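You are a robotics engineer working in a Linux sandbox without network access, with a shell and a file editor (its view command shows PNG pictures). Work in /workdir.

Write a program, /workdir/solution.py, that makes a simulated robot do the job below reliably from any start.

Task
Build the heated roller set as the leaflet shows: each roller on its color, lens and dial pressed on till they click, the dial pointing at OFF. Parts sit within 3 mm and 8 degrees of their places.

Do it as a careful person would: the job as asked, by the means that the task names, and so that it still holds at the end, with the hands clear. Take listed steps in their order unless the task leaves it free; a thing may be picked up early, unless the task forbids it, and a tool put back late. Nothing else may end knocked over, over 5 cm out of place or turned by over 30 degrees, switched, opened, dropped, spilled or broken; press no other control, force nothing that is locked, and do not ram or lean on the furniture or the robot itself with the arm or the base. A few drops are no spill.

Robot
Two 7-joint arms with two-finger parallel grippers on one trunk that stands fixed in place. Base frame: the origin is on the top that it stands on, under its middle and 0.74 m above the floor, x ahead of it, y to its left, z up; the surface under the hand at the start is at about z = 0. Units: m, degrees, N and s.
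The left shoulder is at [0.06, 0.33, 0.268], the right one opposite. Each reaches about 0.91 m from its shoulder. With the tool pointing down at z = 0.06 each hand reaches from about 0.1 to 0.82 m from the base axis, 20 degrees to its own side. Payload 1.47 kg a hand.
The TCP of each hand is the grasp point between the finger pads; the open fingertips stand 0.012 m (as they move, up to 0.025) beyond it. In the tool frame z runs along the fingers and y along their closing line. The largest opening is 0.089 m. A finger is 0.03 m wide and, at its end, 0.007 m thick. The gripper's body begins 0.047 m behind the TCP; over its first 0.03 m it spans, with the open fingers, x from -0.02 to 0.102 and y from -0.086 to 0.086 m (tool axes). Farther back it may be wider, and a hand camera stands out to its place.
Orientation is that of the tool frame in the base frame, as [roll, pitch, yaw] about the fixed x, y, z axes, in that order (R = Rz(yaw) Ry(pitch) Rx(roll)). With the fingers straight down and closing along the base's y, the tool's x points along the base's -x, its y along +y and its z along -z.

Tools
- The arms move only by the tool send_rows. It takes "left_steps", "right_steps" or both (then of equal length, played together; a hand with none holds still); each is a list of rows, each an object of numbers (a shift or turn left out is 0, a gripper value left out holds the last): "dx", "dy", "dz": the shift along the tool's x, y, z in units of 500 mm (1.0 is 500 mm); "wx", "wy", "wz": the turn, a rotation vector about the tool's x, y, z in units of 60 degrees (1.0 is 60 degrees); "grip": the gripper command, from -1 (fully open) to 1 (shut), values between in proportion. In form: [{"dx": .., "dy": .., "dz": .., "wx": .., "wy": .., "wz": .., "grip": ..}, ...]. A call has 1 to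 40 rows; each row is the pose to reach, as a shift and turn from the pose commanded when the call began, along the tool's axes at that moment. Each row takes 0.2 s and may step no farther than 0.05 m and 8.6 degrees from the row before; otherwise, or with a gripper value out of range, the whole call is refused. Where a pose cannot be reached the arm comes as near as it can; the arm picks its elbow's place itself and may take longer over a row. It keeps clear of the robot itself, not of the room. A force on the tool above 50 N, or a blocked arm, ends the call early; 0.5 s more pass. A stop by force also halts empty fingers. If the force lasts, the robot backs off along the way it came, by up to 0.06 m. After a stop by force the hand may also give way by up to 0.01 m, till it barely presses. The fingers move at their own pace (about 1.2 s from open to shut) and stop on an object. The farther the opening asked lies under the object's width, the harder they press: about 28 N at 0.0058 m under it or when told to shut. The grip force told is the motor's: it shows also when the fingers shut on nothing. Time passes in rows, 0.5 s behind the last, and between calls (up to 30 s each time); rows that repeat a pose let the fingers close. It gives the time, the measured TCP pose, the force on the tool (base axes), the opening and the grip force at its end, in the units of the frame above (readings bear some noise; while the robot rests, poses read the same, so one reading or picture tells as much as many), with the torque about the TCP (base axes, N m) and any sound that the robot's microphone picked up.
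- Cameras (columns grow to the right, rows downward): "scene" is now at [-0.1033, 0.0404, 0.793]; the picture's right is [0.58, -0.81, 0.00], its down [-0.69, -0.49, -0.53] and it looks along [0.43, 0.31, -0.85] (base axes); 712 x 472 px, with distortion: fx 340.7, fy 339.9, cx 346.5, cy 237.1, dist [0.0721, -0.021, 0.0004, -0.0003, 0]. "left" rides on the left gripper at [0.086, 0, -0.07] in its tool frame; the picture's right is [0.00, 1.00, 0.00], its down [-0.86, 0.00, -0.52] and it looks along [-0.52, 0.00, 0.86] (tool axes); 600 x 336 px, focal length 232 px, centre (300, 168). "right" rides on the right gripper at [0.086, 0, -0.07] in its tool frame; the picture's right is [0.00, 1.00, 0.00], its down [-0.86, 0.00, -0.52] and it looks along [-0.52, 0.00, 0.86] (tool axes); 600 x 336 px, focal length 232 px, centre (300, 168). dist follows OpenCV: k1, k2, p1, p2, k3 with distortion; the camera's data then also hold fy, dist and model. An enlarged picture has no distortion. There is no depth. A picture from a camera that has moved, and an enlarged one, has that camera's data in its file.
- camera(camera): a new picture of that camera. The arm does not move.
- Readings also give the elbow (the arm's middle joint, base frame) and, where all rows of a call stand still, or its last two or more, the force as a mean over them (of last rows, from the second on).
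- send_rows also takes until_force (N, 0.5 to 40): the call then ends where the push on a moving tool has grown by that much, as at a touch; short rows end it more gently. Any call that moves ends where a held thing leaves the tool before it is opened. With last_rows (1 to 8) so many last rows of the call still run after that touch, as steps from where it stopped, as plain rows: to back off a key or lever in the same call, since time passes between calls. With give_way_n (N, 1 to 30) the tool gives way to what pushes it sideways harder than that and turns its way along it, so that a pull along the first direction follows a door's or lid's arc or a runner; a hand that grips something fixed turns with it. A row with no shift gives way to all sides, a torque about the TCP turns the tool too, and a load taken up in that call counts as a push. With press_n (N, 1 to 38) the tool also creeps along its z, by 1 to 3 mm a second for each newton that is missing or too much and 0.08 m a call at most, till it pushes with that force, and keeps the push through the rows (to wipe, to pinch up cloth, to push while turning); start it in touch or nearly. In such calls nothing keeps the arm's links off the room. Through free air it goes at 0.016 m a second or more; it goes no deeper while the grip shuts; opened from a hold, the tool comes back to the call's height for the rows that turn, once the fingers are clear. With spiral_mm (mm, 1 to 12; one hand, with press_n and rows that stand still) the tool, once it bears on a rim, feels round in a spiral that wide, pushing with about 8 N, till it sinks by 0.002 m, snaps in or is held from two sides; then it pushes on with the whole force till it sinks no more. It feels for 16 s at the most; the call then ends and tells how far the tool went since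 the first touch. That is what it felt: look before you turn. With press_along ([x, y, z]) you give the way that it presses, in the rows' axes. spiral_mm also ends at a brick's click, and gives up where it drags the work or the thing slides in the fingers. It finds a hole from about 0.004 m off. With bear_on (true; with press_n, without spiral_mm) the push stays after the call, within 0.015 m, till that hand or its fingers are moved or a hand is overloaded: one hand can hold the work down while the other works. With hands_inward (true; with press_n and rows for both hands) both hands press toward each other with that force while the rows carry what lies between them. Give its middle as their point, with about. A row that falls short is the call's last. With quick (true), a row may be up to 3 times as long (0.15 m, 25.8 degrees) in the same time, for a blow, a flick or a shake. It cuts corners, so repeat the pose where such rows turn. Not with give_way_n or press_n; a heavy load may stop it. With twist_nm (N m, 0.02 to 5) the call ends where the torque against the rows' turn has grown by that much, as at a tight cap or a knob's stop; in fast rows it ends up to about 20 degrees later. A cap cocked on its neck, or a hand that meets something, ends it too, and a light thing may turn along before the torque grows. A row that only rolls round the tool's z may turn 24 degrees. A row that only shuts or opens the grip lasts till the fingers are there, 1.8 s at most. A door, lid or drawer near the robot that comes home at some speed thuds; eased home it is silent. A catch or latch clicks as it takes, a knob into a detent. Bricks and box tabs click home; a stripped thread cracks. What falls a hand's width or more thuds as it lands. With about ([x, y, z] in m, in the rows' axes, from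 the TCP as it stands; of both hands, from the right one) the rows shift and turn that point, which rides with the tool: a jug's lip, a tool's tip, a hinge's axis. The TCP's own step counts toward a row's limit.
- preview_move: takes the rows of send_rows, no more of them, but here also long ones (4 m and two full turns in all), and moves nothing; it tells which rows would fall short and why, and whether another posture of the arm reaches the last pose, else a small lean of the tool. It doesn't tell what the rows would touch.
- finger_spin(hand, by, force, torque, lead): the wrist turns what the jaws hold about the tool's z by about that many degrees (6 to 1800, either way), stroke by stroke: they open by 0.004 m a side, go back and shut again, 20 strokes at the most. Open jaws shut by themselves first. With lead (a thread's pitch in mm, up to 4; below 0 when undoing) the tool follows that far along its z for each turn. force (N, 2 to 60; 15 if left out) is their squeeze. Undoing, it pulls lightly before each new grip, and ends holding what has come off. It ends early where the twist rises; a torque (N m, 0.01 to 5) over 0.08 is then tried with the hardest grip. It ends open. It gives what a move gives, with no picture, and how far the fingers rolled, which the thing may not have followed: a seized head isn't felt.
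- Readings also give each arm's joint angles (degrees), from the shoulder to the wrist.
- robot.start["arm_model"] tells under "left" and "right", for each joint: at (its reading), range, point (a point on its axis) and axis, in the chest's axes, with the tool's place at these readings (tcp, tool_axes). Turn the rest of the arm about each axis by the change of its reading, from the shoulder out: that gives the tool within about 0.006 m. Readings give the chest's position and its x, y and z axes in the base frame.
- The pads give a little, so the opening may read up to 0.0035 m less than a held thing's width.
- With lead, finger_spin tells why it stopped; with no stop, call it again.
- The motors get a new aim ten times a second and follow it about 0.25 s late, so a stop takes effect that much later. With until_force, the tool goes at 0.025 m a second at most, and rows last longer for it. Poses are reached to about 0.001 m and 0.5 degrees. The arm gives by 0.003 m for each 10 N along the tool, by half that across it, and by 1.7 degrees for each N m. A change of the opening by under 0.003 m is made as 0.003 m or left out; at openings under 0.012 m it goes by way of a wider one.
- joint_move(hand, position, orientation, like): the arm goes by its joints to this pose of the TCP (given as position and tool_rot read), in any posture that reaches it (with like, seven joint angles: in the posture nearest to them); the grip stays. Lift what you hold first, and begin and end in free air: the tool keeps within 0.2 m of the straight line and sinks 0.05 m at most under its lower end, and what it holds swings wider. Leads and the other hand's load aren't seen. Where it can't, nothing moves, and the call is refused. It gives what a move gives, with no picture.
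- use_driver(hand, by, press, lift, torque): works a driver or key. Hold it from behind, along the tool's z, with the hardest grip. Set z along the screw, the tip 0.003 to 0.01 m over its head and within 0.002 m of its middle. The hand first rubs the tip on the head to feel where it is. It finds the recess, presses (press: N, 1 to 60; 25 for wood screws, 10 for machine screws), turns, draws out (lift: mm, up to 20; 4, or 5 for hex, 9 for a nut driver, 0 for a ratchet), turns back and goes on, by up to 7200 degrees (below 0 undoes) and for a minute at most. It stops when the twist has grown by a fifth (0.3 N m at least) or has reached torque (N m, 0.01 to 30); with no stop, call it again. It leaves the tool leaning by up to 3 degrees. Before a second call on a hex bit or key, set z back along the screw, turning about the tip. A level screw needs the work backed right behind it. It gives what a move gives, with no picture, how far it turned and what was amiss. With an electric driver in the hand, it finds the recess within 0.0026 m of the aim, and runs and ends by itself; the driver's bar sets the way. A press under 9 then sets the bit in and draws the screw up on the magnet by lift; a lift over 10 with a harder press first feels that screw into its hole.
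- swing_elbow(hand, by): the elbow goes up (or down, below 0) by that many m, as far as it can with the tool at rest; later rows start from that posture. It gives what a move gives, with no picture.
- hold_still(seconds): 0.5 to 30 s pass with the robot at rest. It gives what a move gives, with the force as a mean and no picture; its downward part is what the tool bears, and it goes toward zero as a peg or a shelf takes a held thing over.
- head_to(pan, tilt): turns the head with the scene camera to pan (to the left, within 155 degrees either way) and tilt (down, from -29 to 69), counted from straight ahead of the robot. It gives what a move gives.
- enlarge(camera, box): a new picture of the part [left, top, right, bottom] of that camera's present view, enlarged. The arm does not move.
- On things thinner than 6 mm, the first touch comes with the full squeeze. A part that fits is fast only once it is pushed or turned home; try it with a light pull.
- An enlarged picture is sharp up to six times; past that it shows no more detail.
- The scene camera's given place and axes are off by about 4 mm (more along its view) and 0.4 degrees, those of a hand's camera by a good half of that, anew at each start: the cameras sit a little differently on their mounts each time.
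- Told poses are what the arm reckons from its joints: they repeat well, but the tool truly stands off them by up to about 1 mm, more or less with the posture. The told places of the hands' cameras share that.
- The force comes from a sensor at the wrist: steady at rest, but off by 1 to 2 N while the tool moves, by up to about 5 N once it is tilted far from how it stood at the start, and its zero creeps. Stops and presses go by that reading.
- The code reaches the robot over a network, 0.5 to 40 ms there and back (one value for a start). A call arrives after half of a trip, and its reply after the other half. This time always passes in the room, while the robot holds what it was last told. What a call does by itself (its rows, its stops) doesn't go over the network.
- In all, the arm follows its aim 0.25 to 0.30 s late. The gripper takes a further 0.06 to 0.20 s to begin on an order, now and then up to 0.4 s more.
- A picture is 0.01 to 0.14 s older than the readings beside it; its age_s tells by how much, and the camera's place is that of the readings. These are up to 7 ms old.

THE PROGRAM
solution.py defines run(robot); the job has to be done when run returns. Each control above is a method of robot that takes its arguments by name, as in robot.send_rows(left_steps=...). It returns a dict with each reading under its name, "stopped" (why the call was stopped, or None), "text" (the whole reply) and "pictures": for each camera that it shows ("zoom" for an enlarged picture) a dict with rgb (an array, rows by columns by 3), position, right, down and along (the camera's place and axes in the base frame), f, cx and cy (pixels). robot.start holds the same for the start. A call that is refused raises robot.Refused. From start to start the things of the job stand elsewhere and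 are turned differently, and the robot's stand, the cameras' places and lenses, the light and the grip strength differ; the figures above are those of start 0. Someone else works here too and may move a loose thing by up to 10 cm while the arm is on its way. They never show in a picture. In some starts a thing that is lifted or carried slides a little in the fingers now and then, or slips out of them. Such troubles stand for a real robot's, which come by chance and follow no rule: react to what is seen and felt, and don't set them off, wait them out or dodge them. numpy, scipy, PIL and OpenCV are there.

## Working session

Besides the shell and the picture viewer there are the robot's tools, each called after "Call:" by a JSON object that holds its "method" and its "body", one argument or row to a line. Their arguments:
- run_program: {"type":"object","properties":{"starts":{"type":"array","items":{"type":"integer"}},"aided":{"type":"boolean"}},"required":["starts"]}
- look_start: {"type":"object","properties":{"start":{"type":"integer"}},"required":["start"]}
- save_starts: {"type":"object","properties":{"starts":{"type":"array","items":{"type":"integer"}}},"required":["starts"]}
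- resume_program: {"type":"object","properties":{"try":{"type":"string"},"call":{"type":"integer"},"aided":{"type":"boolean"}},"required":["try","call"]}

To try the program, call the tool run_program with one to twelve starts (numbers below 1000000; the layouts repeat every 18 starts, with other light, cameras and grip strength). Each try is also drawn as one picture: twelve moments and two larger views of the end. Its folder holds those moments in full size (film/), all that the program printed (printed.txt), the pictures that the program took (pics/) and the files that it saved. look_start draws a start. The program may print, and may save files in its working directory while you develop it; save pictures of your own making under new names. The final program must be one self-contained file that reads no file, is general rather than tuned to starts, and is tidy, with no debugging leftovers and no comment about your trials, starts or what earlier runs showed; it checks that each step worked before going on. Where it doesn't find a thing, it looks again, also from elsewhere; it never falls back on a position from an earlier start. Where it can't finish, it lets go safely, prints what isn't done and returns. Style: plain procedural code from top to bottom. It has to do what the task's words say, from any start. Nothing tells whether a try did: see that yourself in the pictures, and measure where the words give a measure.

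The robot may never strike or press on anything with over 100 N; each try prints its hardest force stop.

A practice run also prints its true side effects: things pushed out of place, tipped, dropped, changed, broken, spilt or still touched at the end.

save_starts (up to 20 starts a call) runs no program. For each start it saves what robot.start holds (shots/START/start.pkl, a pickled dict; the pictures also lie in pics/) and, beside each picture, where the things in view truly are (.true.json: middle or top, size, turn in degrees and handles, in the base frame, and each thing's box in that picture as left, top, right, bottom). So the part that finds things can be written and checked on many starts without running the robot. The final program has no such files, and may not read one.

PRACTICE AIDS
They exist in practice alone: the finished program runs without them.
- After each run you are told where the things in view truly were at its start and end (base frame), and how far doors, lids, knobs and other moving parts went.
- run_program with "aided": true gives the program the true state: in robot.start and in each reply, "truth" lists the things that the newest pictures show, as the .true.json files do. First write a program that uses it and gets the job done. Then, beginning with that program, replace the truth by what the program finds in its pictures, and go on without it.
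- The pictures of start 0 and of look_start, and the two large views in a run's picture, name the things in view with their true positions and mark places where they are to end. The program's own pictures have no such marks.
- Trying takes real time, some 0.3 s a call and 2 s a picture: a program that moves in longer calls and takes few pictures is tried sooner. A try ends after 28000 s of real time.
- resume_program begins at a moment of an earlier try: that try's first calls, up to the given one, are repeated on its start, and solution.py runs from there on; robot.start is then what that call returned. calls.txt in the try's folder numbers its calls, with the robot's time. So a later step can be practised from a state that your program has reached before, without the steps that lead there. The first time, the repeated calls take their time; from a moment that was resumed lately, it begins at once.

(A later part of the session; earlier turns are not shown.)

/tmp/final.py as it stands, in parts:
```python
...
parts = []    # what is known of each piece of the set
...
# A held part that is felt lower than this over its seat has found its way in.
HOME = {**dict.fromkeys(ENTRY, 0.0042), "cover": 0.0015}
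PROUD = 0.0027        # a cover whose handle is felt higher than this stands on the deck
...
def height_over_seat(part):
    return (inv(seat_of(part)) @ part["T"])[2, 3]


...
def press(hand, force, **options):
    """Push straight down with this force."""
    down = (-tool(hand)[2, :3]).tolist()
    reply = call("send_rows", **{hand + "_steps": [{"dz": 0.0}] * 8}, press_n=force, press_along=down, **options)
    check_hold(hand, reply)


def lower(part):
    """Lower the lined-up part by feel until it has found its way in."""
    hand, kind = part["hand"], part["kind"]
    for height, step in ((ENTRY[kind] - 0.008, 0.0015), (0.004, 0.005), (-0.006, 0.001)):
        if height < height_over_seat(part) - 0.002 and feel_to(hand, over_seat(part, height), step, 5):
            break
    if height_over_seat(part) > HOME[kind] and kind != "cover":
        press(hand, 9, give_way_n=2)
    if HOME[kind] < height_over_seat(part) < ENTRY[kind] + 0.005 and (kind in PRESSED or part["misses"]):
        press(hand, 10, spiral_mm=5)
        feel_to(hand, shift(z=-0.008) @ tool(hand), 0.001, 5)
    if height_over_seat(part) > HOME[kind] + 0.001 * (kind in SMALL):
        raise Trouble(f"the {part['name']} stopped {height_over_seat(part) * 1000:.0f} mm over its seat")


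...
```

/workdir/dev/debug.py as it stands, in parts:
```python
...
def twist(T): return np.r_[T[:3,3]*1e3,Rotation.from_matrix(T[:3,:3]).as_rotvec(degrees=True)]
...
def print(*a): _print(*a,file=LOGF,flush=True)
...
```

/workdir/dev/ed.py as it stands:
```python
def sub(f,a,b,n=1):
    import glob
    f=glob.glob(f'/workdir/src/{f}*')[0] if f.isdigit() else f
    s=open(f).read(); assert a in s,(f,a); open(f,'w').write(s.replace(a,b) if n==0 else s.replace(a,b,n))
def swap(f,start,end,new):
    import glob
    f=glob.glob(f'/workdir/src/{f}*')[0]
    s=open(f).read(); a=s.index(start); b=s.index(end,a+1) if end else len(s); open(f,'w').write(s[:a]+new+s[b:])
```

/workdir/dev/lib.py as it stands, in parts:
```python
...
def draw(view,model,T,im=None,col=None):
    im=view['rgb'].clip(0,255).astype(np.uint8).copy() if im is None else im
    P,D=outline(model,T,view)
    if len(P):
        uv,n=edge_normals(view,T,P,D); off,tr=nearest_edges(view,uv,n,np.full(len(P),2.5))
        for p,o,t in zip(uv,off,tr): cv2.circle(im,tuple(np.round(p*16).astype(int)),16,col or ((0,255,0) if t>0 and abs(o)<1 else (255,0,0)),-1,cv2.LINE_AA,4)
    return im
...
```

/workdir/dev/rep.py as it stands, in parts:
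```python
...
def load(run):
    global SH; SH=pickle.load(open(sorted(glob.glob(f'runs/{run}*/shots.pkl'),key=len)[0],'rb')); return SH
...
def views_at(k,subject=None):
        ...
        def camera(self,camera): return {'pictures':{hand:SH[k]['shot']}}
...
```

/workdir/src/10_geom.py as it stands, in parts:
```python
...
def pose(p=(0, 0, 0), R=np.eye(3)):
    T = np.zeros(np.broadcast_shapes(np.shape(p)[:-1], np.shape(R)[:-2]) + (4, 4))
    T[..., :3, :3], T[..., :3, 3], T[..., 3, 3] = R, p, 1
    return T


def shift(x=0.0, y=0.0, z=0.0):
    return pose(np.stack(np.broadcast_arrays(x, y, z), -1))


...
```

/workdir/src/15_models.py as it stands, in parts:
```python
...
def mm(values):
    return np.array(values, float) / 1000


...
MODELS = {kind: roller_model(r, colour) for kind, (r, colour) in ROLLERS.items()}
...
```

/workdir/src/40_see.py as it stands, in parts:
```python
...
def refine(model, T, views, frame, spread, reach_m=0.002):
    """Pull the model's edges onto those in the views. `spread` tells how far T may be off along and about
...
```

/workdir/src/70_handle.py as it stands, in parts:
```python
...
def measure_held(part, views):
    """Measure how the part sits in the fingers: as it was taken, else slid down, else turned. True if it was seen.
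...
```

```bash
cd /workdir; export OMP_NUM_THREADS=1 OPENBLAS_NUM_THREADS=1; grep -A9 "plan cover" runs/042_start118/log.txt | cut -c1-150; cat > dev/t64.py <<'E'
exec(open('dev/rep.py').read())
load('042_start118')
ks=[k for k,s in enumerate(SH) if s['parts'][-1]['hand']]
k=ks[0]; v=views_at(k,len(SH[k]['parts'])-1); p=parts[-1]; T0=p['T']; print(ks,twist(inv(parts[0]['T'])@T0))
measure_held(p,v); T1=p['T']
ims=[cv2.resize(draw(v[0],MODELS['cover'],X,None),(900,504)) for X in (T0,T1)]
cv2.imwrite('pics/a.png',np.hstack(ims)[...,::-1])
for d in ((0,0,0),(0,0,-3),(0,0,-6),(3,0,-3),(6,0,-3),(6,0,0)):
    T,s=refine(MODELS['cover'],T0@pose(mm(d)),v,T0@shift(z=0.093),(0.002,0.0005,0.002,0.5,4,0.5),0.001); print(d,twist(inv(T0)@T),round(s,3))
E
python dev/t64.py
```

```text
    [596] plan cover left 0 129 [-77. -21.  50. 136.  19.  60.  51.] [  0.     0.   107.96 180.     0.     0.  ]
    [600] sight cover [-3.89  0.1   0.07 -0.01  0.03 -0.03] 0.75 0.6504
    [602] sight cover [ 0.61  0.12 -0.04  0.05 -0.05  0.02] 0.7755 0.9312
    [606] closed 0.014 0.0136 [0.5, -0.2, 0.0]
    [613] held cover [ 2.92  0.29 -2.92  0.03 -0.01  0.09] 0.7536
    [613] heater [-0.86  0.5  -0.2  -0.01  0.05 -0.08] 0.8298
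    [616] held cover [ 0.18  0.07 -0.03 -0.   -0.09 -0.03] 0.7681
    [616] heater [ 0.61 -0.18 -0.21 -0.06  0.04  0.06] 0.806
    [620] STOP stopped in row 7 (left hand): touch
    [622] lowered 0.0097 [0.5, -0.1, -2.4] [0.01, 0.07, 0.0]
[118, 119] [   0.309   25.138  132.25     0.164   -0.083 -179.996]
    held cover [ 2.922  0.291 -2.924  0.031 -0.006  0.086] 0.7536231884057971
(0, 0, 0) [ 1.057  0.405 -2.833  0.097 -0.612  0.218] 0.756
(0, 0, -3) [ 0.243  0.275 -3.051  0.016 -0.157  0.1  ] 0.791
(0, 0, -6) [-0.895 -0.076 -4.672 -0.123  0.199  0.327] 0.444
(3, 0, -3) [ 2.371  0.275 -3.01   0.033 -0.067  0.083] 0.75
(6, 0, -3) [ 5.845  0.262 -3.013  0.015 -0.037  0.07 ] 0.709
(6, 0, 0) [ 5.59  -0.554 -1.264 -0.267 -0.345  0.218] 0.427
```

View /workdir/pics/a.png

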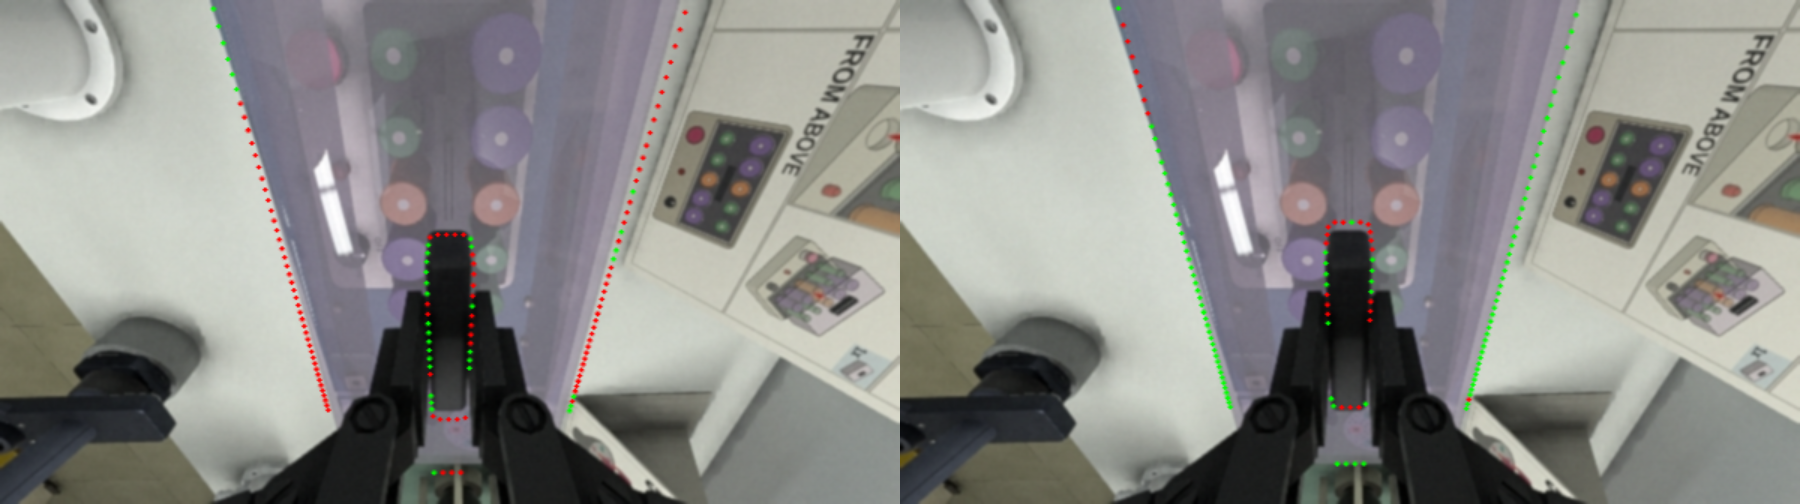

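```bash
cd /workdir; for r in 042_start118 042_start113 039_start99 039_start101 039_start105 039_start107; do python - runs/$r <<'E'
import sys
L=[l.split() for l in open(sys.argv[1]+'/calls.txt')]
t=[float(l[1]) for l in L]
print(sys.argv[1],[(L[i-1],round(t[i]-t[i-1],1)) for i in range(1,len(t)) if L[i][3]=='send_rows' and t[i]-t[i-1]>3.9 and t[i]>600])
E
done
cat > solution.py <<'E'
def run(robot):
    import numpy as np
    s = robot.hold_still(seconds=0.5)
    print("before", s["left_position"], s["left_force"])
    for k in range(2):
        r = robot.send_rows(left_steps=[{"dz": 0.0}] * 8, press_n=9, press_along=[0, 0, 1])
        print("press", r["t"], r["left_position"], r["left_force"], r["left_torque"], r["stopped"])
        tr = robot.camera(camera="left").get("truth", [])
        print([(t["centre"], t["yaw"], t["tilt"]) for t in tr if t["name"] in ("roller heater", "roller cover")])
E
```

```text
runs/042_start118 [(['515', '621.7', 's', 'camera'], 17.9)]
runs/042_start113 [(['571', '703.8', 's', 'camera'], 4.1)]
runs/039_start99 [(['581', '676.1', 's', 'hold_still'], 17.9)]
runs/039_start101 [(['544', '639.7', 's', 'hold_still'], 17.8)]
runs/039_start105 [(['570', '681.5', 's', 'hold_still'], 17.9)]
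runs/039_start107 [(['551', '648.9', 's', 'hold_still'], 17.7)]
```

Call:
{"method": "resume_program", "body": {
  "try": "039_start99",
  "call": 581,
  "aided": true
}}

```text
start 99: the program ran to its end; ended at 675 s after 5 calls; force stops 0; side effects: rs lid is still touched; picture: runs/043_start99/film.png
truly, at the start (base frame, m): roller heater middle [0.265, 0.274, 0.05], turned -90.0 degrees; large roller middle [0.376, -0.029, 0.031], turned 154.0 degrees; large roller middle [0.387, 0.051, 0.031], turned -6.0 degrees; medium roller middle [0.321, -0.01, 0.031], turned -92.0 degrees; small roller middle [0.35, 0.126, 0.031], turned -21.0 degrees; small roller middle [0.196, 0.028, 0.031], turned -167.0 degrees; small roller middle [0.281, 0.109, 0.031], turned -90.0 degrees; small roller middle [0.073, 0.199, 0.031], turned 169.0 degrees; medium roller middle [0.209, 0.129, 0.031], turned -2.0 degrees; large roller middle [0.481, 0.035, 0.031], turned -163.0 degrees; large roller middle [0.307, 0.047, 0.031], turned -92.0 degrees; pin tub middle [0.412, 0.107, 0.018], turned 96.0 degrees; roller cover middle [0.309, 0.526, 0.05], turned -83.0 degrees; heat dial middle [0.058, 0.061, 0.009], turned -175.0 degrees; lamp lens middle [0.121, 0.098, 0.007], turned -34.0 degrees; roller set leaflet middle [0.515, 0.398, 0.133], turned -87.0 degrees
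truly, at the end (base frame, m): roller heater middle [0.265, 0.275, 0.05], turned -90.0 degrees; roller deck middle [0.29, 0.274, 0.061], turned -90.0 degrees; large roller middle [0.263, 0.234, 0.083], turned -116.0 degrees; large roller middle [0.263, 0.194, 0.083], turned 20.0 degrees; medium roller middle [0.319, 0.275, 0.083], turned -62.0 degrees; small roller middle [0.319, 0.235, 0.083], turned -36.0 degrees; small roller middle [0.319, 0.194, 0.083], turned -123.0 degrees; small roller middle [0.263, 0.315, 0.083], turned -90.0 degrees; small roller middle [0.262, 0.355, 0.083], turned -162.0 degrees; medium roller middle [0.263, 0.275, 0.083], turned -2.0 degrees; large roller middle [0.319, 0.354, 0.083], turned -163.0 degrees; large roller middle [0.319, 0.314, 0.083], turned -61.0 degrees; pin tub middle [0.207, 0.35, 0.05], turned 171.0 degrees; roller cover middle [0.291, 0.274, 0.092], turned -90.0 degrees; heat dial middle [0.206, 0.204, 0.052], turned -87.0 degrees; lamp lens middle [0.209, 0.272, 0.048], turned 106.0 degrees
before [0.2907, 0.276, 0.1602] [0.6, 0.4, -2.2]
press 673.2 [0.291, 0.2754, 0.1498] [-1.4, -0.1, 7.0] [0.28, 0.27, 0.04] None
[([0.265, 0.275, 0.05], -90.0, 0), ([0.291, 0.274, 0.092], -90.0, 0)]
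press 675.4 [0.2911, 0.2754, 0.1498] [-1.3, -0.1, 7.0] [0.28, 0.29, 0.04] None
[([0.265, 0.275, 0.05], -90.0, 0), ([0.291, 0.274, 0.092], -90.0, 0)]
```

Call:
{"method": "resume_program", "body": {
  "try": "042_start118",
  "call": 515,
  "aided": true
}}

```text
start 118: the program ran to its end; ended at 627 s after 5 calls; force stops 0; side effects: rs lid is still touched; picture: runs/044_start118/film.png
truly, at the start (base frame, m): roller heater middle [0.343, 0.228, 0.05], turned -92.0 degrees; roller deck middle [0.27, 0.483, 0.02], turned -90.0 degrees; large roller middle [0.417, -0.08, 0.031], turned -114.0 degrees; large roller middle [0.565, 0.013, 0.031], turned -155.0 degrees; medium roller middle [0.36, 0.012, 0.031], turned 28.0 degrees; small roller middle [0.453, 0.059, 0.031], turned -90.0 degrees; small roller middle [0.309, -0.003, 0.031], turned -90.0 degrees; small roller middle [0.381, 0.059, 0.031], turned -90.0 degrees; small roller middle [0.177, 0.141, 0.031], turned -31.0 degrees; medium roller middle [0.309, 0.059, 0.031], turned -90.0 degrees; large roller middle [0.497, 0.001, 0.031], turned -108.0 degrees; large roller middle [0.262, -0.012, 0.031], turned -91.0 degrees; pin tub middle [0.14, 0.262, 0.018], turned -38.0 degrees; roller cover middle [0.417, 0.483, 0.05], turned -90.0 degrees; heat dial middle [0.167, 0.026, 0.009], turned -80.0 degrees; lamp lens middle [0.086, -0.1, 0.007], turned -85.0 degrees
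truly, at the end (base frame, m): roller heater middle [0.344, 0.227, 0.05], turned -92.0 degrees; roller deck middle [0.368, 0.226, 0.061], turned -92.0 degrees; large roller middle [0.339, 0.188, 0.083], turned -56.0 degrees; large roller middle [0.338, 0.147, 0.083], turned -114.0 degrees; medium roller middle [0.341, 0.228, 0.083], turned 56.0 degrees; small roller middle [0.395, 0.186, 0.083], turned -47.0 degrees; small roller middle [0.344, 0.307, 0.083], turned -78.0 degrees; small roller middle [0.394, 0.146, 0.083], turned 16.0 degrees; small roller middle [0.343, 0.268, 0.083], turned -33.0 degrees; medium roller middle [0.397, 0.226, 0.083], turned -123.0 degrees; large roller middle [0.399, 0.265, 0.083], turned -65.0 degrees; large roller middle [0.399, 0.305, 0.083], turned -24.0 degrees; pin tub middle [0.288, 0.304, 0.05], turned 94.0 degrees; roller cover middle [0.369, 0.225, 0.092], turned -92.0 degrees; heat dial middle [0.282, 0.159, 0.051], turned -91.0 degrees; lamp lens middle [0.285, 0.229, 0.045], turned -123.0 degrees
before [0.3672, 0.2228, 0.1616] [0.5, -0.1, -2.3]
press 624.9 [0.3682, 0.2254, 0.1534] [-0.9, 5.3, 5.7] [-0.04, 0.17, -0.13] None
[([0.344, 0.228, 0.05], -92.0, 0), ([0.369, 0.226, 0.092], -92.0, 0)]
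press 627.0 [0.3684, 0.2251, 0.1529] [-0.4, 6.9, 6.4] [-0.02, 0.17, -0.12] None
[([0.344, 0.227, 0.05], -92.0, 0), ([0.369, 0.225, 0.092], -92.0, 0)]
```

```bash
cd /workdir; python - <<'E'
exec(open('dev/ed.py').read())
sub('70','''    if height_over_seat(part) > HOME[kind] and kind != "cover":
        press(hand, 9, give_way_n=2)
''','''    if height_over_seat(part) > HOME[kind]:
        yielding = {} if kind == "cover" else {"give_way_n": 2}     # a push on one end of the cover would tip the hand
        press(hand, 9, **yielding)
''')
sub('70','"cover": 0.0015}','"cover": 0.002}')
E
python dev/final.py solution.py; diff final_039.py solution.py; cp solution.py final_045.py
```

```text
unused {'run'}
grid undefined {'axes'}
plan_pick unused locals {'family', 'hand'}
2077 lines; over 120: 0 over 130: 0
1568c1568
< HOME = {**dict.fromkeys(ENTRY, 0.0042), "cover": 0.0015}
---
> HOME = {**dict.fromkeys(ENTRY, 0.0042), "cover": 0.002}
1607c1607,1608
<     """Measure the heater anew; it must still be about where it was."""
---
>     """Measure the heater anew; it must still be about where it was. A wide search alone may take one long edge for
>     another beside it."""
1609c1610,1611
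<     T, support = fit_resting("heater", before, about(views, heater), 0.005)
---
>     fits = [fit_resting("heater", before, about(views, heater), reach_m) for reach_m in (0.001, 0.005)]
>     T, support = max(fits, key=lambda found: found[1])
1874,1875c1876,1878
<     if height_over_seat(part) > HOME[kind] and kind != "cover":
<         press(hand, 9, give_way_n=2)
---
>     if height_over_seat(part) > HOME[kind]:
>         yielding = {} if kind == "cover" else {"give_way_n": 2}     # a push on one end of the cover would tip the hand
>         press(hand, 9, **yielding)
```

Call:
{"method": "run_program", "body": {
  "starts": [127,129,131,133,134,136,140,141,143,144,148,150]
}}

```text
start 127: the program ran to its end; ended at 790 s after 642 calls; force stops 0; side effects: none; picture: runs/045_start127/film.png
truly, at the start (base frame, m): roller heater middle [0.295, 0.325, 0.05], turned -87.0 degrees; roller deck middle [0.055, 0.512, 0.013], turned -164.0 degrees; large roller middle [0.307, 0.017, 0.031], turned -91.0 degrees; large roller middle [0.528, 0.119, 0.031], turned -71.0 degrees; medium roller middle [0.259, 0.034, 0.031], turned -90.0 degrees; small roller middle [0.518, 0.192, 0.031], turned -163.0 degrees; small roller middle [0.378, 0.163, 0.031], turned 77.0 degrees; small roller middle [0.331, 0.159, 0.031], turned -90.0 degrees; small roller middle [0.161, 0.269, 0.031], turned -168.0 degrees; medium roller middle [0.259, 0.159, 0.031], turned -90.0 degrees; large roller middle [0.472, 0.117, 0.031], turned -88.0 degrees; large roller middle [0.354, 0.099, 0.031], turned -57.0 degrees; pin tub middle [0.039, 0.183, 0.018], turned 51.0 degrees; roller cover middle [0.369, 0.581, 0.05], turned -92.0 degrees; heat dial middle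 [0.117, 0.183, 0.009], turned -115.0 degrees; lamp lens middle [0.149, 0.003, 0.007], turned 96.0 degrees
truly, at the end (base frame, m): roller heater middle [0.295, 0.325, 0.05], turned -87.0 degrees; roller deck middle [0.319, 0.326, 0.061], turned 93.0 degrees; large roller middle [0.293, 0.285, 0.083], turned -18.0 degrees; large roller middle [0.344, 0.407, 0.083], turned -38.0 degrees; medium roller middle [0.348, 0.327, 0.083], turned -28.0 degrees; small roller middle [0.288, 0.405, 0.083], turned 169.0 degrees; small roller middle [0.352, 0.247, 0.083], turned 108.0 degrees; small roller middle [0.349, 0.287, 0.083], turned -42.0 degrees; small roller middle [0.29, 0.365, 0.083], turned 149.0 degrees; medium roller middle [0.292, 0.324, 0.083], turned -28.0 degrees; large roller middle [0.346, 0.367, 0.083], turned -56.0 degrees; large roller middle [0.295, 0.245, 0.083], turned -40.0 degrees; pin tub middle [0.232, 0.397, 0.05], turned -128.0 degrees; roller cover middle [0.32, 0.326, 0.092], turned -88.0 degrees; heat dial middle [0.239, 0.252, 0.051], turned -87.0 degrees; lamp lens middle [0.236, 0.322, 0.045], turned 135.0 degrees
the deck is no longer between the fingers
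things round the deck are not as they were
things round the deck are not as they were
the left arm found no free way
the dial is not seen to point at OFF
The roller set is built.

start 129: the program ran to its end; ended at 620 s after 525 calls; force stops 0; side effects: none; picture: runs/045_start129/film.png
truly, at the start (base frame, m): roller heater middle [0.388, 0.186, 0.05], turned -92.0 degrees; roller deck middle [0.259, 0.433, 0.02], turned -94.0 degrees; large roller middle [0.246, -0.022, 0.031], turned -81.0 degrees; large roller middle [0.409, -0.106, 0.031], turned -80.0 degrees; medium roller middle [0.28, -0.152, 0.031], turned -35.0 degrees; small roller middle [0.46, 0.032, 0.031], turned 32.0 degrees; small roller middle [0.227, 0.055, 0.031], turned -20.0 degrees; small roller middle [0.381, 0.009, 0.031], turned -90.0 degrees; small roller middle [0.152, 0.051, 0.031], turned -111.0 degrees; medium roller middle [0.313, 0.028, 0.031], turned -6.0 degrees; large roller middle [0.481, -0.067, 0.031], turned -101.0 degrees; large roller middle [0.324, -0.092, 0.031], turned -102.0 degrees; pin tub middle [0.199, 0.215, 0.018], turned 13.0 degrees; roller cover middle [0.431, 0.433, 0.05], turned -89.0 degrees; heat dial middle [0.151, -0.003, 0.009], turned 124.0 degrees; lamp lens middle [0.143, -0.152, 0.007], turned 171.0 degrees
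truly, at the end (base frame, m): roller heater middle [0.388, 0.186, 0.05], turned -92.0 degrees; roller deck middle [0.413, 0.185, 0.061], turned -92.0 degrees; large roller middle [0.443, 0.264, 0.083], turned -38.0 degrees; large roller middle [0.384, 0.146, 0.083], turned -52.0 degrees; medium roller middle [0.385, 0.186, 0.083], turned -21.0 degrees; small roller middle [0.387, 0.226, 0.083], turned 45.0 degrees; small roller middle [0.439, 0.105, 0.083], turned 9.0 degrees; small roller middle [0.44, 0.145, 0.083], turned 13.0 degrees; small roller middle [0.388, 0.265, 0.083], turned -38.0 degrees; medium roller middle [0.441, 0.184, 0.083], turned -23.0 degrees; large roller middle [0.383, 0.106, 0.083], turned -59.0 degrees; large roller middle [0.442, 0.224, 0.083], turned -59.0 degrees; pin tub middle [0.331, 0.263, 0.05], turned -4.0 degrees; roller cover middle [0.414, 0.184, 0.092], turned -92.0 degrees; heat dial middle [0.327, 0.118, 0.051], turned -91.0 degrees; lamp lens middle [0.329, 0.188, 0.045], turned -91.0 degrees
The roller set is built.

start 131: the program ran to its end; ended at 645 s after 526 calls; force stops 0; side effects: none; picture: runs/045_start131/film.png
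truly, at the start (base frame, m): roller heater middle [0.366, 0.27, 0.05], turned -89.0 degrees; large roller middle [0.367, -0.034, 0.031], turned -99.0 degrees; large roller middle [0.548, -0.009, 0.031], turned -94.0 degrees; medium roller middle [0.309, -0.015, 0.031], turned -90.0 degrees; small roller middle [0.453, 0.109, 0.031], turned -90.0 degrees; small roller middle [0.248, 0.092, 0.031], turned 123.0 degrees; small roller middle [0.381, 0.109, 0.031], turned -90.0 degrees; small roller middle [0.066, 0.116, 0.031], turned -86.0 degrees; medium roller middle [0.206, 0.163, 0.031], turned -110.0 degrees; large roller middle [0.45, 0.008, 0.031], turned -96.0 degrees; large roller middle [0.33, 0.035, 0.031], turned -88.0 degrees; pin tub middle [0.176, 0.271, 0.018], turned 55.0 degrees; roller cover middle [0.426, 0.52, 0.05], turned -95.0 degrees; heat dial middle [0.084, 0.056, 0.009], turned 21.0 degrees; lamp lens middle [0.121, 0.005, 0.007], turned 10.0 degrees; roller set leaflet middle [0.624, 0.262, 0.133], turned -87.0 degrees
truly, at the end (base frame, m): roller heater middle [0.366, 0.269, 0.05], turned -89.0 degrees; roller deck middle [0.391, 0.27, 0.061], turned -89.0 degrees; large roller middle [0.365, 0.229, 0.083], turned -83.0 degrees; large roller middle [0.419, 0.31, 0.083], turned -77.0 degrees; medium roller middle [0.42, 0.271, 0.083], turned 16.0 degrees; small roller middle [0.421, 0.231, 0.083], turned -14.0 degrees; small roller middle [0.363, 0.309, 0.083], turned -175.0 degrees; small roller middle [0.421, 0.19, 0.083], turned -89.0 degrees; small roller middle [0.361, 0.349, 0.083], turned 50.0 degrees; medium roller middle [0.364, 0.27, 0.083], turned -124.0 degrees; large roller middle [0.365, 0.19, 0.083], turned -65.0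 degrees; large roller middle [0.418, 0.35, 0.083], turned -26.0 degrees; pin tub middle [0.306, 0.343, 0.05], turned -124.0 degrees; roller cover middle [0.393, 0.269, 0.092], turned -89.0 degrees; heat dial middle [0.309, 0.198, 0.051], turned -93.0 degrees; lamp lens middle [0.307, 0.268, 0.045], turned 108.0 degrees
The roller set is built.

start 133: the program ran to its end; ended at 643 s after 538 calls; force stops 0; side effects: none; picture: runs/045_start133/film.png
truly, at the start (base frame, m): roller heater middle [0.366, 0.228, 0.05], turned -90.0 degrees; roller deck middle [0.248, 0.481, 0.02], turned 98.0 degrees; large roller middle [0.36, -0.083, 0.031], turned -82.0 degrees; large roller middle [0.489, -0.075, 0.031], turned -96.0 degrees; medium roller middle [0.233, -0.029, 0.031], turned 55.0 degrees; small roller middle [0.467, 0.067, 0.031], turned -11.0 degrees; small roller middle [0.303, 0.016, 0.031], turned -118.0 degrees; small roller middle [0.381, 0.059, 0.031], turned -90.0 degrees; small roller middle [0.237, 0.059, 0.031], turned -90.0 degrees; medium roller middle [0.309, 0.059, 0.031], turned -90.0 degrees; large roller middle [0.433, 0.007, 0.031], turned -88.0 degrees; large roller middle [0.36, 0.013, 0.031], turned 100.0 degrees; pin tub middle [0.18, 0.267, 0.018], turned 1.0 degrees; roller cover middle [0.416, 0.477, 0.05], turned -95.0 degrees; heat dial middle [0.11, 0.098, 0.009], turned -82.0 degrees; lamp lens middle [0.282, -0.109, 0.007], turned 110.0 degrees
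truly, at the end (base frame, m): roller heater middle [0.365, 0.227, 0.05], turned -90.0 degrees; roller deck middle [0.39, 0.226, 0.061], turned 90.0 degrees; large roller middle [0.363, 0.186, 0.083], turned -82.0 degrees; large roller middle [0.363, 0.147, 0.083], turned -34.0 degrees; medium roller middle [0.419, 0.228, 0.083], turned 56.0 degrees; small roller middle [0.362, 0.266, 0.083], turned -41.0 degrees; small roller middle [0.361, 0.307, 0.083], turned -56.0 degrees; small roller middle [0.419, 0.187, 0.083], turned -119.0 degrees; small roller middle [0.419, 0.147, 0.083], turned -44.0 degrees; medium roller middle [0.363, 0.226, 0.083], turned -90.0 degrees; large roller middle [0.418, 0.267, 0.083], turned -73.0 degrees; large roller middle [0.418, 0.307, 0.083], turned -170.0 degrees; pin tub middle [0.306, 0.301, 0.05], turned 166.0 degrees; roller cover middle [0.39, 0.226, 0.092], turned -90.0 degrees; heat dial middle [0.306, 0.157, 0.051], turned -90.0 degrees; lamp lens middle [0.306, 0.227, 0.045], turned -105.0 degrees
things round the large roller are not as they were
The roller set is built.

start 134: the program ran to its end; ended at 708 s after 571 calls; force stops 0; side effects: none; picture: runs/045_start134/film.png
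truly, at the start (base frame, m): roller heater middle [0.296, 0.135, 0.05], turned -87.0 degrees; roller deck middle [0.22, 0.383, 0.02], turned -90.0 degrees; large roller middle [0.306, -0.18, 0.031], turned -95.0 degrees; large roller middle [0.5, -0.159, 0.031], turned -105.0 degrees; medium roller middle [0.187, -0.092, 0.031], turned 123.0 degrees; small roller middle [0.427, 0.112, 0.031], turned -136.0 degrees; small roller middle [0.277, -0.107, 0.031], turned 128.0 degrees; small roller middle [0.331, -0.041, 0.031], turned -90.0 degrees; small roller middle [0.219, -0.039, 0.031], turned 67.0 degrees; medium roller middle [0.118, 0.097, 0.031], turned -21.0 degrees; large roller middle [0.431, -0.103, 0.031], turned 150.0 degrees; large roller middle [0.363, -0.107, 0.031], turned -101.0 degrees; pin tub middle [0.063, 0.182, 0.018], turned 14.0 degrees; roller cover middle [0.367, 0.383, 0.05], turned -90.0 degrees; heat dial middle [0.127, -0.104, 0.009], turned 156.0 degrees; lamp lens middle [0.242, -0.205, 0.007], turned -100.0 degrees
truly, at the end (base frame, m): roller heater middle [0.296, 0.135, 0.05], turned -87.0 degrees; roller deck middle [0.321, 0.137, 0.061], turned -87.0 degrees; large roller middle [0.296, 0.095, 0.083], turned -32.0 degrees; large roller middle [0.345, 0.217, 0.083], turned 3.0 degrees; medium roller middle [0.35, 0.137, 0.083], turned -144.0 degrees; small roller middle [0.29, 0.215, 0.083], turned -43.0 degrees; small roller middle [0.292, 0.174, 0.083], turned -154.0 degrees; small roller middle [0.354, 0.058, 0.083], turned -27.0 degrees; small roller middle [0.352, 0.098, 0.083], turned 84.0 degrees; medium roller middle [0.294, 0.134, 0.083], turned 42.0 degrees; large roller middle [0.298, 0.055, 0.083], turned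 168.0 degrees; large roller middle [0.348, 0.177, 0.083], turned -83.0 degrees; pin tub middle [0.234, 0.207, 0.05], turned -28.0 degrees; roller cover middle [0.322, 0.137, 0.092], turned -87.0 degrees; heat dial middle [0.241, 0.062, 0.051], turned -87.0 degrees; lamp lens middle [0.238, 0.132, 0.045], turned -70.0 degrees
The roller set is built.

start 136: the program ran to its end; ended at 633 s after 528 calls; force stops 0; side effects: none; picture: runs/045_start136/film.png
truly, at the start (base frame, m): roller heater middle [0.343, 0.228, 0.05], turned -92.0 degrees; large roller middle [0.417, -0.08, 0.031], turned -114.0 degrees; large roller middle [0.565, 0.013, 0.031], turned -155.0 degrees; medium roller middle [0.36, 0.012, 0.031], turned 28.0 degrees; small roller middle [0.453, 0.059, 0.031], turned -90.0 degrees; small roller middle [0.309, -0.003, 0.031], turned -90.0 degrees; small roller middle [0.381, 0.059, 0.031], turned -90.0 degrees; small roller middle [0.177, 0.141, 0.031], turned -31.0 degrees; medium roller middle [0.309, 0.059, 0.031], turned -90.0 degrees; large roller middle [0.497, 0.001, 0.031], turned -108.0 degrees; large roller middle [0.262, -0.012, 0.031], turned -91.0 degrees; pin tub middle [0.14, 0.262, 0.018], turned -38.0 degrees; roller cover middle [0.417, 0.483, 0.05], turned -90.0 degrees; heat dial middle [0.167, 0.026, 0.009], turned -80.0 degrees; lamp lens middle [0.086, -0.1, 0.007], turned -85.0 degrees; face plate middle [0.405, -0.177, 0.011], turned -90.0 degrees
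truly, at the end (base frame, m): roller heater middle [0.344, 0.228, 0.05], turned -92.0 degrees; roller deck middle [0.369, 0.227, 0.061], turned -92.0 degrees; large roller middle [0.398, 0.266, 0.083], turned -131.0 degrees; large roller middle [0.339, 0.188, 0.083], turned -112.0 degrees; medium roller middle [0.341, 0.228, 0.083], turned 86.0 degrees; small roller middle [0.342, 0.268, 0.083], turned -77.0 degrees; small roller middle [0.344, 0.307, 0.083], turned -17.0 degrees; small roller middle [0.395, 0.186, 0.083], turned -92.0 degrees; small roller middle [0.394, 0.146, 0.083], turned -33.0 degrees; medium roller middle [0.397, 0.226, 0.083], turned -47.0 degrees; large roller middle [0.399, 0.305, 0.083], turned -94.0 degrees; large roller middle [0.338, 0.148, 0.083], turned -17.0 degrees; pin tub middle [0.288, 0.304, 0.05], turned 94.0 degrees; roller cover middle [0.369, 0.226, 0.092], turned -92.0 degrees; heat dial middle [0.282, 0.16, 0.051], turned -91.0 degrees; lamp lens middle [0.285, 0.23, 0.045], turned -120.0 degrees
truly, parts that move: red gift box lid flap turns from 90 (shut) to 0 (open) degrees: -0 at the start, -0 to -0 on the way, -0 at the end
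The roller set is built.

start 140: the program ran to its end; ended at 635 s after 532 calls; force stops 0; side effects: none; picture: runs/045_start140/film.png
truly, at the start (base frame, m): roller heater middle [0.349, 0.132, 0.05], turned -94.0 degrees; roller deck middle [0.259, 0.383, 0.02], turned 84.0 degrees; large roller middle [0.381, -0.165, 0.031], turned -90.0 degrees; large roller middle [0.542, -0.167, 0.031], turned 112.0 degrees; medium roller middle [0.309, -0.165, 0.031], turned -90.0 degrees; small roller middle [0.453, -0.041, 0.031], turned -90.0 degrees; small roller middle [0.309, -0.103, 0.031], turned -90.0 degrees; small roller middle [0.381, -0.041, 0.031], turned -90.0 degrees; small roller middle [0.083, -0.051, 0.031], turned 56.0 degrees; medium roller middle [0.196, 0.018, 0.031], turned -40.0 degrees; large roller middle [0.511, -0.01, 0.031], turned -79.0 degrees; large roller middle [0.477, -0.131, 0.031], turned -85.0 degrees; pin tub middle [0.146, 0.15, 0.018], turned -49.0 degrees; roller cover middle [0.417, 0.383, 0.05], turned -90.0 degrees; heat dial middle [0.171, -0.069, 0.009], turned 100.0 degrees; lamp lens middle [0.187, -0.193, 0.007], turned 86.0 degrees
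truly, at the end (base frame, m): roller heater middle [0.35, 0.132, 0.05], turned -94.0 degrees; roller deck middle [0.375, 0.129, 0.061], turned 86.0 degrees; large roller middle [0.345, 0.092, 0.083], turned -19.0 degrees; large roller middle [0.406, 0.168, 0.083], turned 107.0 degrees; medium roller middle [0.347, 0.132, 0.083], turned 26.0 degrees; small roller middle [0.4, 0.087, 0.083], turned -95.0 degrees; small roller middle [0.353, 0.212, 0.083], turned -49.0 degrees; small roller middle [0.396, 0.048, 0.083], turned -65.0 degrees; small roller middle [0.35, 0.172, 0.083], turned 7.0 degrees; medium roller middle [0.402, 0.128, 0.083], turned 15.0 degrees; large roller middle [0.409, 0.208, 0.083], turned -23.0 degrees; large roller middle [0.342, 0.052, 0.083], turned -104.0 degrees; pin tub middle [0.297, 0.211, 0.05], turned -83.0 degrees; roller cover middle [0.376, 0.129, 0.092], turned -94.0 degrees; heat dial middle [0.286, 0.067, 0.051], turned -95.0 degrees; lamp lens middle [0.291, 0.136, 0.045], turned -105.0 degrees
The roller set is built.

start 141: the program ran to its end; ended at 690 s after 565 calls; force stops 0; side effects: none; picture: runs/045_start141/film.png
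truly, at the start (base frame, m): roller heater middle [0.365, 0.274, 0.05], turned -90.0 degrees; roller deck middle [0.119, 0.484, 0.017], turned -25.0 degrees; large roller middle [0.381, -0.016, 0.031], turned -90.0 degrees; large roller middle [0.48, -0.022, 0.031], turned -172.0 degrees; medium roller middle [0.309, -0.016, 0.031], turned -90.0 degrees; small roller middle [0.461, 0.093, 0.031], turned 30.0 degrees; small roller middle [0.239, 0.035, 0.031], turned 59.0 degrees; small roller middle [0.242, 0.218, 0.031], turned -99.0 degrees; small roller middle [0.163, 0.201, 0.031], turned 87.0 degrees; medium roller middle [0.231, 0.087, 0.031], turned 153.0 degrees; large roller middle [0.5, 0.044, 0.031], turned -10.0 degrees; large roller middle [0.331, 0.074, 0.031], turned -89.0 degrees; pin tub middle [0.136, 0.149, 0.018], turned -48.0 degrees; roller cover middle [0.452, 0.53, 0.05], turned -93.0 degrees; heat dial middle [0.154, 0.09, 0.009], turned -127.0 degrees; lamp lens middle [0.148, -0.008, 0.007], turned 45.0 degrees
truly, at the end (base frame, m): roller heater middle [0.365, 0.274, 0.05], turned -90.0 degrees; roller deck middle [0.39, 0.274, 0.061], turned 90.0 degrees; large roller middle [0.362, 0.195, 0.083], turned -60.0 degrees; large roller middle [0.362, 0.234, 0.083], turned -127.0 degrees; medium roller middle [0.418, 0.275, 0.083], turned -45.0 degrees; small roller middle [0.362, 0.314, 0.083], turned 12.0 degrees; small roller middle [0.418, 0.234, 0.083], turned 74.0 degrees; small roller middle [0.418, 0.194, 0.083], turned -54.0 degrees; small roller middle [0.362, 0.354, 0.083], turned 103.0 degrees; medium roller middle [0.362, 0.274, 0.083], turned -162.0 degrees; large roller middle [0.418, 0.355, 0.083], turned 55.0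 degrees; large roller middle [0.418, 0.314, 0.083], turned -74.0 degrees; pin tub middle [0.306, 0.35, 0.05], turned 166.0 degrees; roller cover middle [0.39, 0.275, 0.092], turned -90.0 degrees; heat dial middle [0.306, 0.204, 0.051], turned -90.0 degrees; lamp lens middle [0.306, 0.274, 0.045], turned -123.0 degrees
things round the large roller are not as they were
The roller set is built.

start 143: the program ran to its end; ended at 685 s after 565 calls; force stops 0; side effects: none; picture: runs/045_start143/film.png
truly, at the start (base frame, m): roller heater middle [0.365, 0.275, 0.05], turned -90.0 degrees; roller deck middle [0.192, 0.497, 0.018], turned -19.0 degrees; large roller middle [0.353, -0.02, 0.031], turned -83.0 degrees; large roller middle [0.552, 0.091, 0.031], turned -107.0 degrees; medium roller middle [0.287, -0.045, 0.031], turned 130.0 degrees; small roller middle [0.362, 0.105, 0.031], turned -15.0 degrees; small roller middle [0.309, 0.047, 0.031], turned -90.0 degrees; small roller middle [0.478, 0.112, 0.031], turned 169.0 degrees; small roller middle [0.212, 0.104, 0.031], turned -82.0 degrees; medium roller middle [0.309, 0.109, 0.031], turned -90.0 degrees; large roller middle [0.494, 0.056, 0.031], turned -87.0 degrees; large roller middle [0.404, 0.051, 0.031], turned -78.0 degrees; pin tub middle [0.208, 0.233, 0.018], turned 122.0 degrees; roller cover middle [0.421, 0.532, 0.05], turned -87.0 degrees; heat dial middle [0.06, 0.151, 0.009], turned 35.0 degrees; lamp lens middle [0.082, 0.038, 0.007], turned 56.0 degrees
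truly, at the end (base frame, m): roller heater middle [0.365, 0.275, 0.05], turned -90.0 degrees; roller deck middle [0.39, 0.275, 0.061], turned -90.0 degrees; large roller middle [0.362, 0.235, 0.083], turned -54.0 degrees; large roller middle [0.418, 0.355, 0.083], turned -107.0 degrees; medium roller middle [0.362, 0.275, 0.083], turned -136.0 degrees; small roller middle [0.419, 0.195, 0.083], turned 106.0 degrees; small roller middle [0.362, 0.314, 0.083], turned -59.0 degrees; small roller middle [0.417, 0.235, 0.083], turned -130.0 degrees; small roller middle [0.361, 0.355, 0.083], turned -38.0 degrees; medium roller middle [0.418, 0.275, 0.083], turned -90.0 degrees; large roller middle [0.363, 0.195, 0.083], turned -41.0 degrees; large roller middle [0.418, 0.315, 0.083], turned -63.0 degrees; pin tub middle [0.307, 0.35, 0.05], turned 47.0 degrees; roller cover middle [0.391, 0.274, 0.092], turned -90.0 degrees; heat dial middle [0.306, 0.205, 0.051], turned -89.0 degrees; lamp lens middle [0.306, 0.275, 0.045], turned 42.0 degrees
The roller set is built.

start 144: the program ran to its end; ended at 730 s after 605 calls; force stops 0; side effects: none; picture: runs/045_start144/film.png
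truly, at the start (base frame, m): roller heater middle [0.383, 0.262, 0.05], turned -90.0 degrees; roller deck middle [0.139, 0.467, 0.017], turned -176.0 degrees; large roller middle [0.381, -0.015, 0.031], turned -90.0 degrees; large roller middle [0.565, 0.073, 0.031], turned -96.0 degrees; medium roller middle [0.309, -0.015, 0.031], turned -90.0 degrees; small roller middle [0.453, 0.109, 0.031], turned -90.0 degrees; small roller middle [0.309, 0.047, 0.031], turned -90.0 degrees; small roller middle [0.381, 0.109, 0.031], turned -90.0 degrees; small roller middle [0.266, 0.205, 0.031], turned -64.0 degrees; medium roller middle [0.329, 0.108, 0.031], turned 94.0 degrees; large roller middle [0.475, 0.051, 0.031], turned -87.0 degrees; large roller middle [0.42, 0.036, 0.031], turned -89.0 degrees; pin tub middle [0.21, 0.246, 0.018], turned 66.0 degrees; roller cover middle [0.407, 0.513, 0.05], turned -92.0 degrees; heat dial middle [0.247, 0.092, 0.009], turned 108.0 degrees; lamp lens middle [0.215, -0.006, 0.007], turned 56.0 degrees
truly, at the end (base frame, m): roller heater middle [0.382, 0.263, 0.05], turned -91.0 degrees; roller deck middle [0.408, 0.263, 0.061], turned -91.0 degrees; large roller middle [0.379, 0.183, 0.083], turned -91.0 degrees; large roller middle [0.437, 0.303, 0.083], turned -97.0 degrees; medium roller middle [0.435, 0.262, 0.083], turned -76.0 degrees; small roller middle [0.435, 0.222, 0.083], turned 14.0 degrees; small roller middle [0.381, 0.343, 0.083], turned -121.0 degrees; small roller middle [0.38, 0.302, 0.083], turned -91.0 degrees; small roller middle [0.435, 0.182, 0.083], turned 10.0 degrees; medium roller middle [0.38, 0.263, 0.083], turned 138.0 degrees; large roller middle [0.379, 0.223, 0.083], turned -43.0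 degrees; large roller middle [0.437, 0.342, 0.083], turned -45.0 degrees; pin tub middle [0.325, 0.339, 0.05], turned -10.0 degrees; roller cover middle [0.409, 0.262, 0.092], turned -91.0 degrees; heat dial middle [0.322, 0.194, 0.051], turned -91.0 degrees; lamp lens middle [0.323, 0.264, 0.045], turned 123.0 degrees
the dial is not seen to point at OFF
The roller set is built.

start 148: the program ran to its end; ended at 622 s after 528 calls; force stops 0; side effects: none; picture: runs/045_start148/film.png
truly, at the start (base frame, m): roller heater middle [0.354, 0.27, 0.05], turned -91.0 degrees; roller deck middle [0.15, 0.535, 0.017], turned -72.0 degrees; large roller middle [0.411, -0.01, 0.031], turned -115.0 degrees; large roller middle [0.505, -0.002, 0.031], turned -16.0 degrees; medium roller middle [0.309, -0.015, 0.031], turned -90.0 degrees; small roller middle [0.479, 0.127, 0.031], turned 116.0 degrees; small roller middle [0.256, 0.114, 0.031], turned 27.0 degrees; small roller middle [0.381, 0.109, 0.031], turned -90.0 degrees; small roller middle [0.205, 0.196, 0.031], turned -119.0 degrees; medium roller middle [0.309, 0.109, 0.031], turned -90.0 degrees; large roller middle [0.511, 0.068, 0.031], turned 174.0 degrees; large roller middle [0.451, 0.07, 0.031], turned -82.0 degrees; roller cover middle [0.391, 0.524, 0.05], turned -82.0 degrees; heat dial middle [0.104, 0.142, 0.009], turned -77.0 degrees; lamp lens middle [0.131, -0.032, 0.007], turned 72.0 degrees; roller set leaflet middle [0.639, 0.337, 0.133], turned -99.0 degrees
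truly, at the end (base frame, m): roller heater middle [0.354, 0.27, 0.05], turned -91.0 degrees; roller deck middle [0.379, 0.27, 0.061], turned -91.0 degrees; large roller middle [0.35, 0.19, 0.083], turned -70.0 degrees; large roller middle [0.351, 0.23, 0.083], turned -47.0 degrees; medium roller middle [0.407, 0.269, 0.083], turned -75.0 degrees; small roller middle [0.406, 0.189, 0.083], turned 115.0 degrees; small roller middle [0.352, 0.31, 0.083], turned 42.0 degrees; small roller middle [0.407, 0.229, 0.083], turned -91.0 degrees; small roller middle [0.353, 0.35, 0.083], turned -135.0 degrees; medium roller middle [0.352, 0.27, 0.083], turned -91.0 degrees; large roller middle [0.408, 0.309, 0.083], turned 158.0 degrees; large roller middle [0.408, 0.349, 0.083], turned 1.0 degrees; pin tub middle [0.297, 0.346, 0.05], turned 92.0 degrees; roller cover middle [0.38, 0.269, 0.092], turned -91.0 degrees; heat dial middle [0.294, 0.201, 0.051], turned -93.0 degrees; lamp lens middle [0.295, 0.271, 0.045], turned -104.0 degrees
The roller set is built.

start 150: the program ran to its end; ended at 644 s after 537 calls; force stops 0; side effects: none; picture: runs/045_start150/film.png
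truly, at the start (base frame, m): roller heater middle [0.402, 0.271, 0.05], turned -83.0 degrees; large roller middle [0.382, -0.015, 0.031], turned -83.0 degrees; large roller middle [0.529, 0.025, 0.031], turned -85.0 degrees; medium roller middle [0.3, 0.002, 0.031], turned -13.0 degrees; small roller middle [0.479, 0.114, 0.031], turned -177.0 degrees; small roller middle [0.309, 0.046, 0.031], turned -90.0 degrees; small roller middle [0.398, 0.112, 0.031], turned -3.0 degrees; small roller middle [0.231, 0.124, 0.031], turned -112.0 degrees; medium roller middle [0.328, 0.101, 0.031], turned -156.0 degrees; large roller middle [0.473, 0.066, 0.031], turned 76.0 degrees; large roller middle [0.381, 0.046, 0.031], turned -90.0 degrees; pin tub middle [0.14, 0.236, 0.018], turned -107.0 degrees; roller cover middle [0.463, 0.527, 0.05], turned -87.0 degrees; heat dial middle [0.251, 0.076, 0.009], turned -104.0 degrees; lamp lens middle [0.208, -0.071, 0.007], turned 41.0 degrees; face plate middle [0.405, -0.127, 0.011], turned -90.0 degrees
truly, at the end (base frame, m): roller heater middle [0.402, 0.27, 0.05], turned -83.0 degrees; roller deck middle [0.428, 0.273, 0.061], turned 97.0 degrees; large roller middle [0.41, 0.19, 0.083], turned -92.0 degrees; large roller middle [0.45, 0.316, 0.083], turned -3.0 degrees; medium roller middle [0.4, 0.269, 0.083], turned 39.0 degrees; small roller middle [0.395, 0.309, 0.083], turned -156.0 degrees; small roller middle [0.465, 0.197, 0.083], turned -53.0 degrees; small roller middle [0.46, 0.236, 0.083], turned 34.0 degrees; small roller middle [0.39, 0.349, 0.083], turned -15.0 degrees; medium roller middle [0.455, 0.276, 0.083], turned -134.0 degrees; large roller middle [0.405, 0.229, 0.083], turned 98.0 degrees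; large roller middle [0.445, 0.356, 0.083], turned -67.0 degrees; pin tub middle [0.335, 0.337, 0.05], turned 50.0 degrees; roller cover middle [0.429, 0.272, 0.092], turned -83.0 degrees; heat dial middle [0.353, 0.193, 0.051], turned -82.0 degrees; lamp lens middle [0.344, 0.263, 0.045], turned -80.0 degrees
The roller set is built.
```

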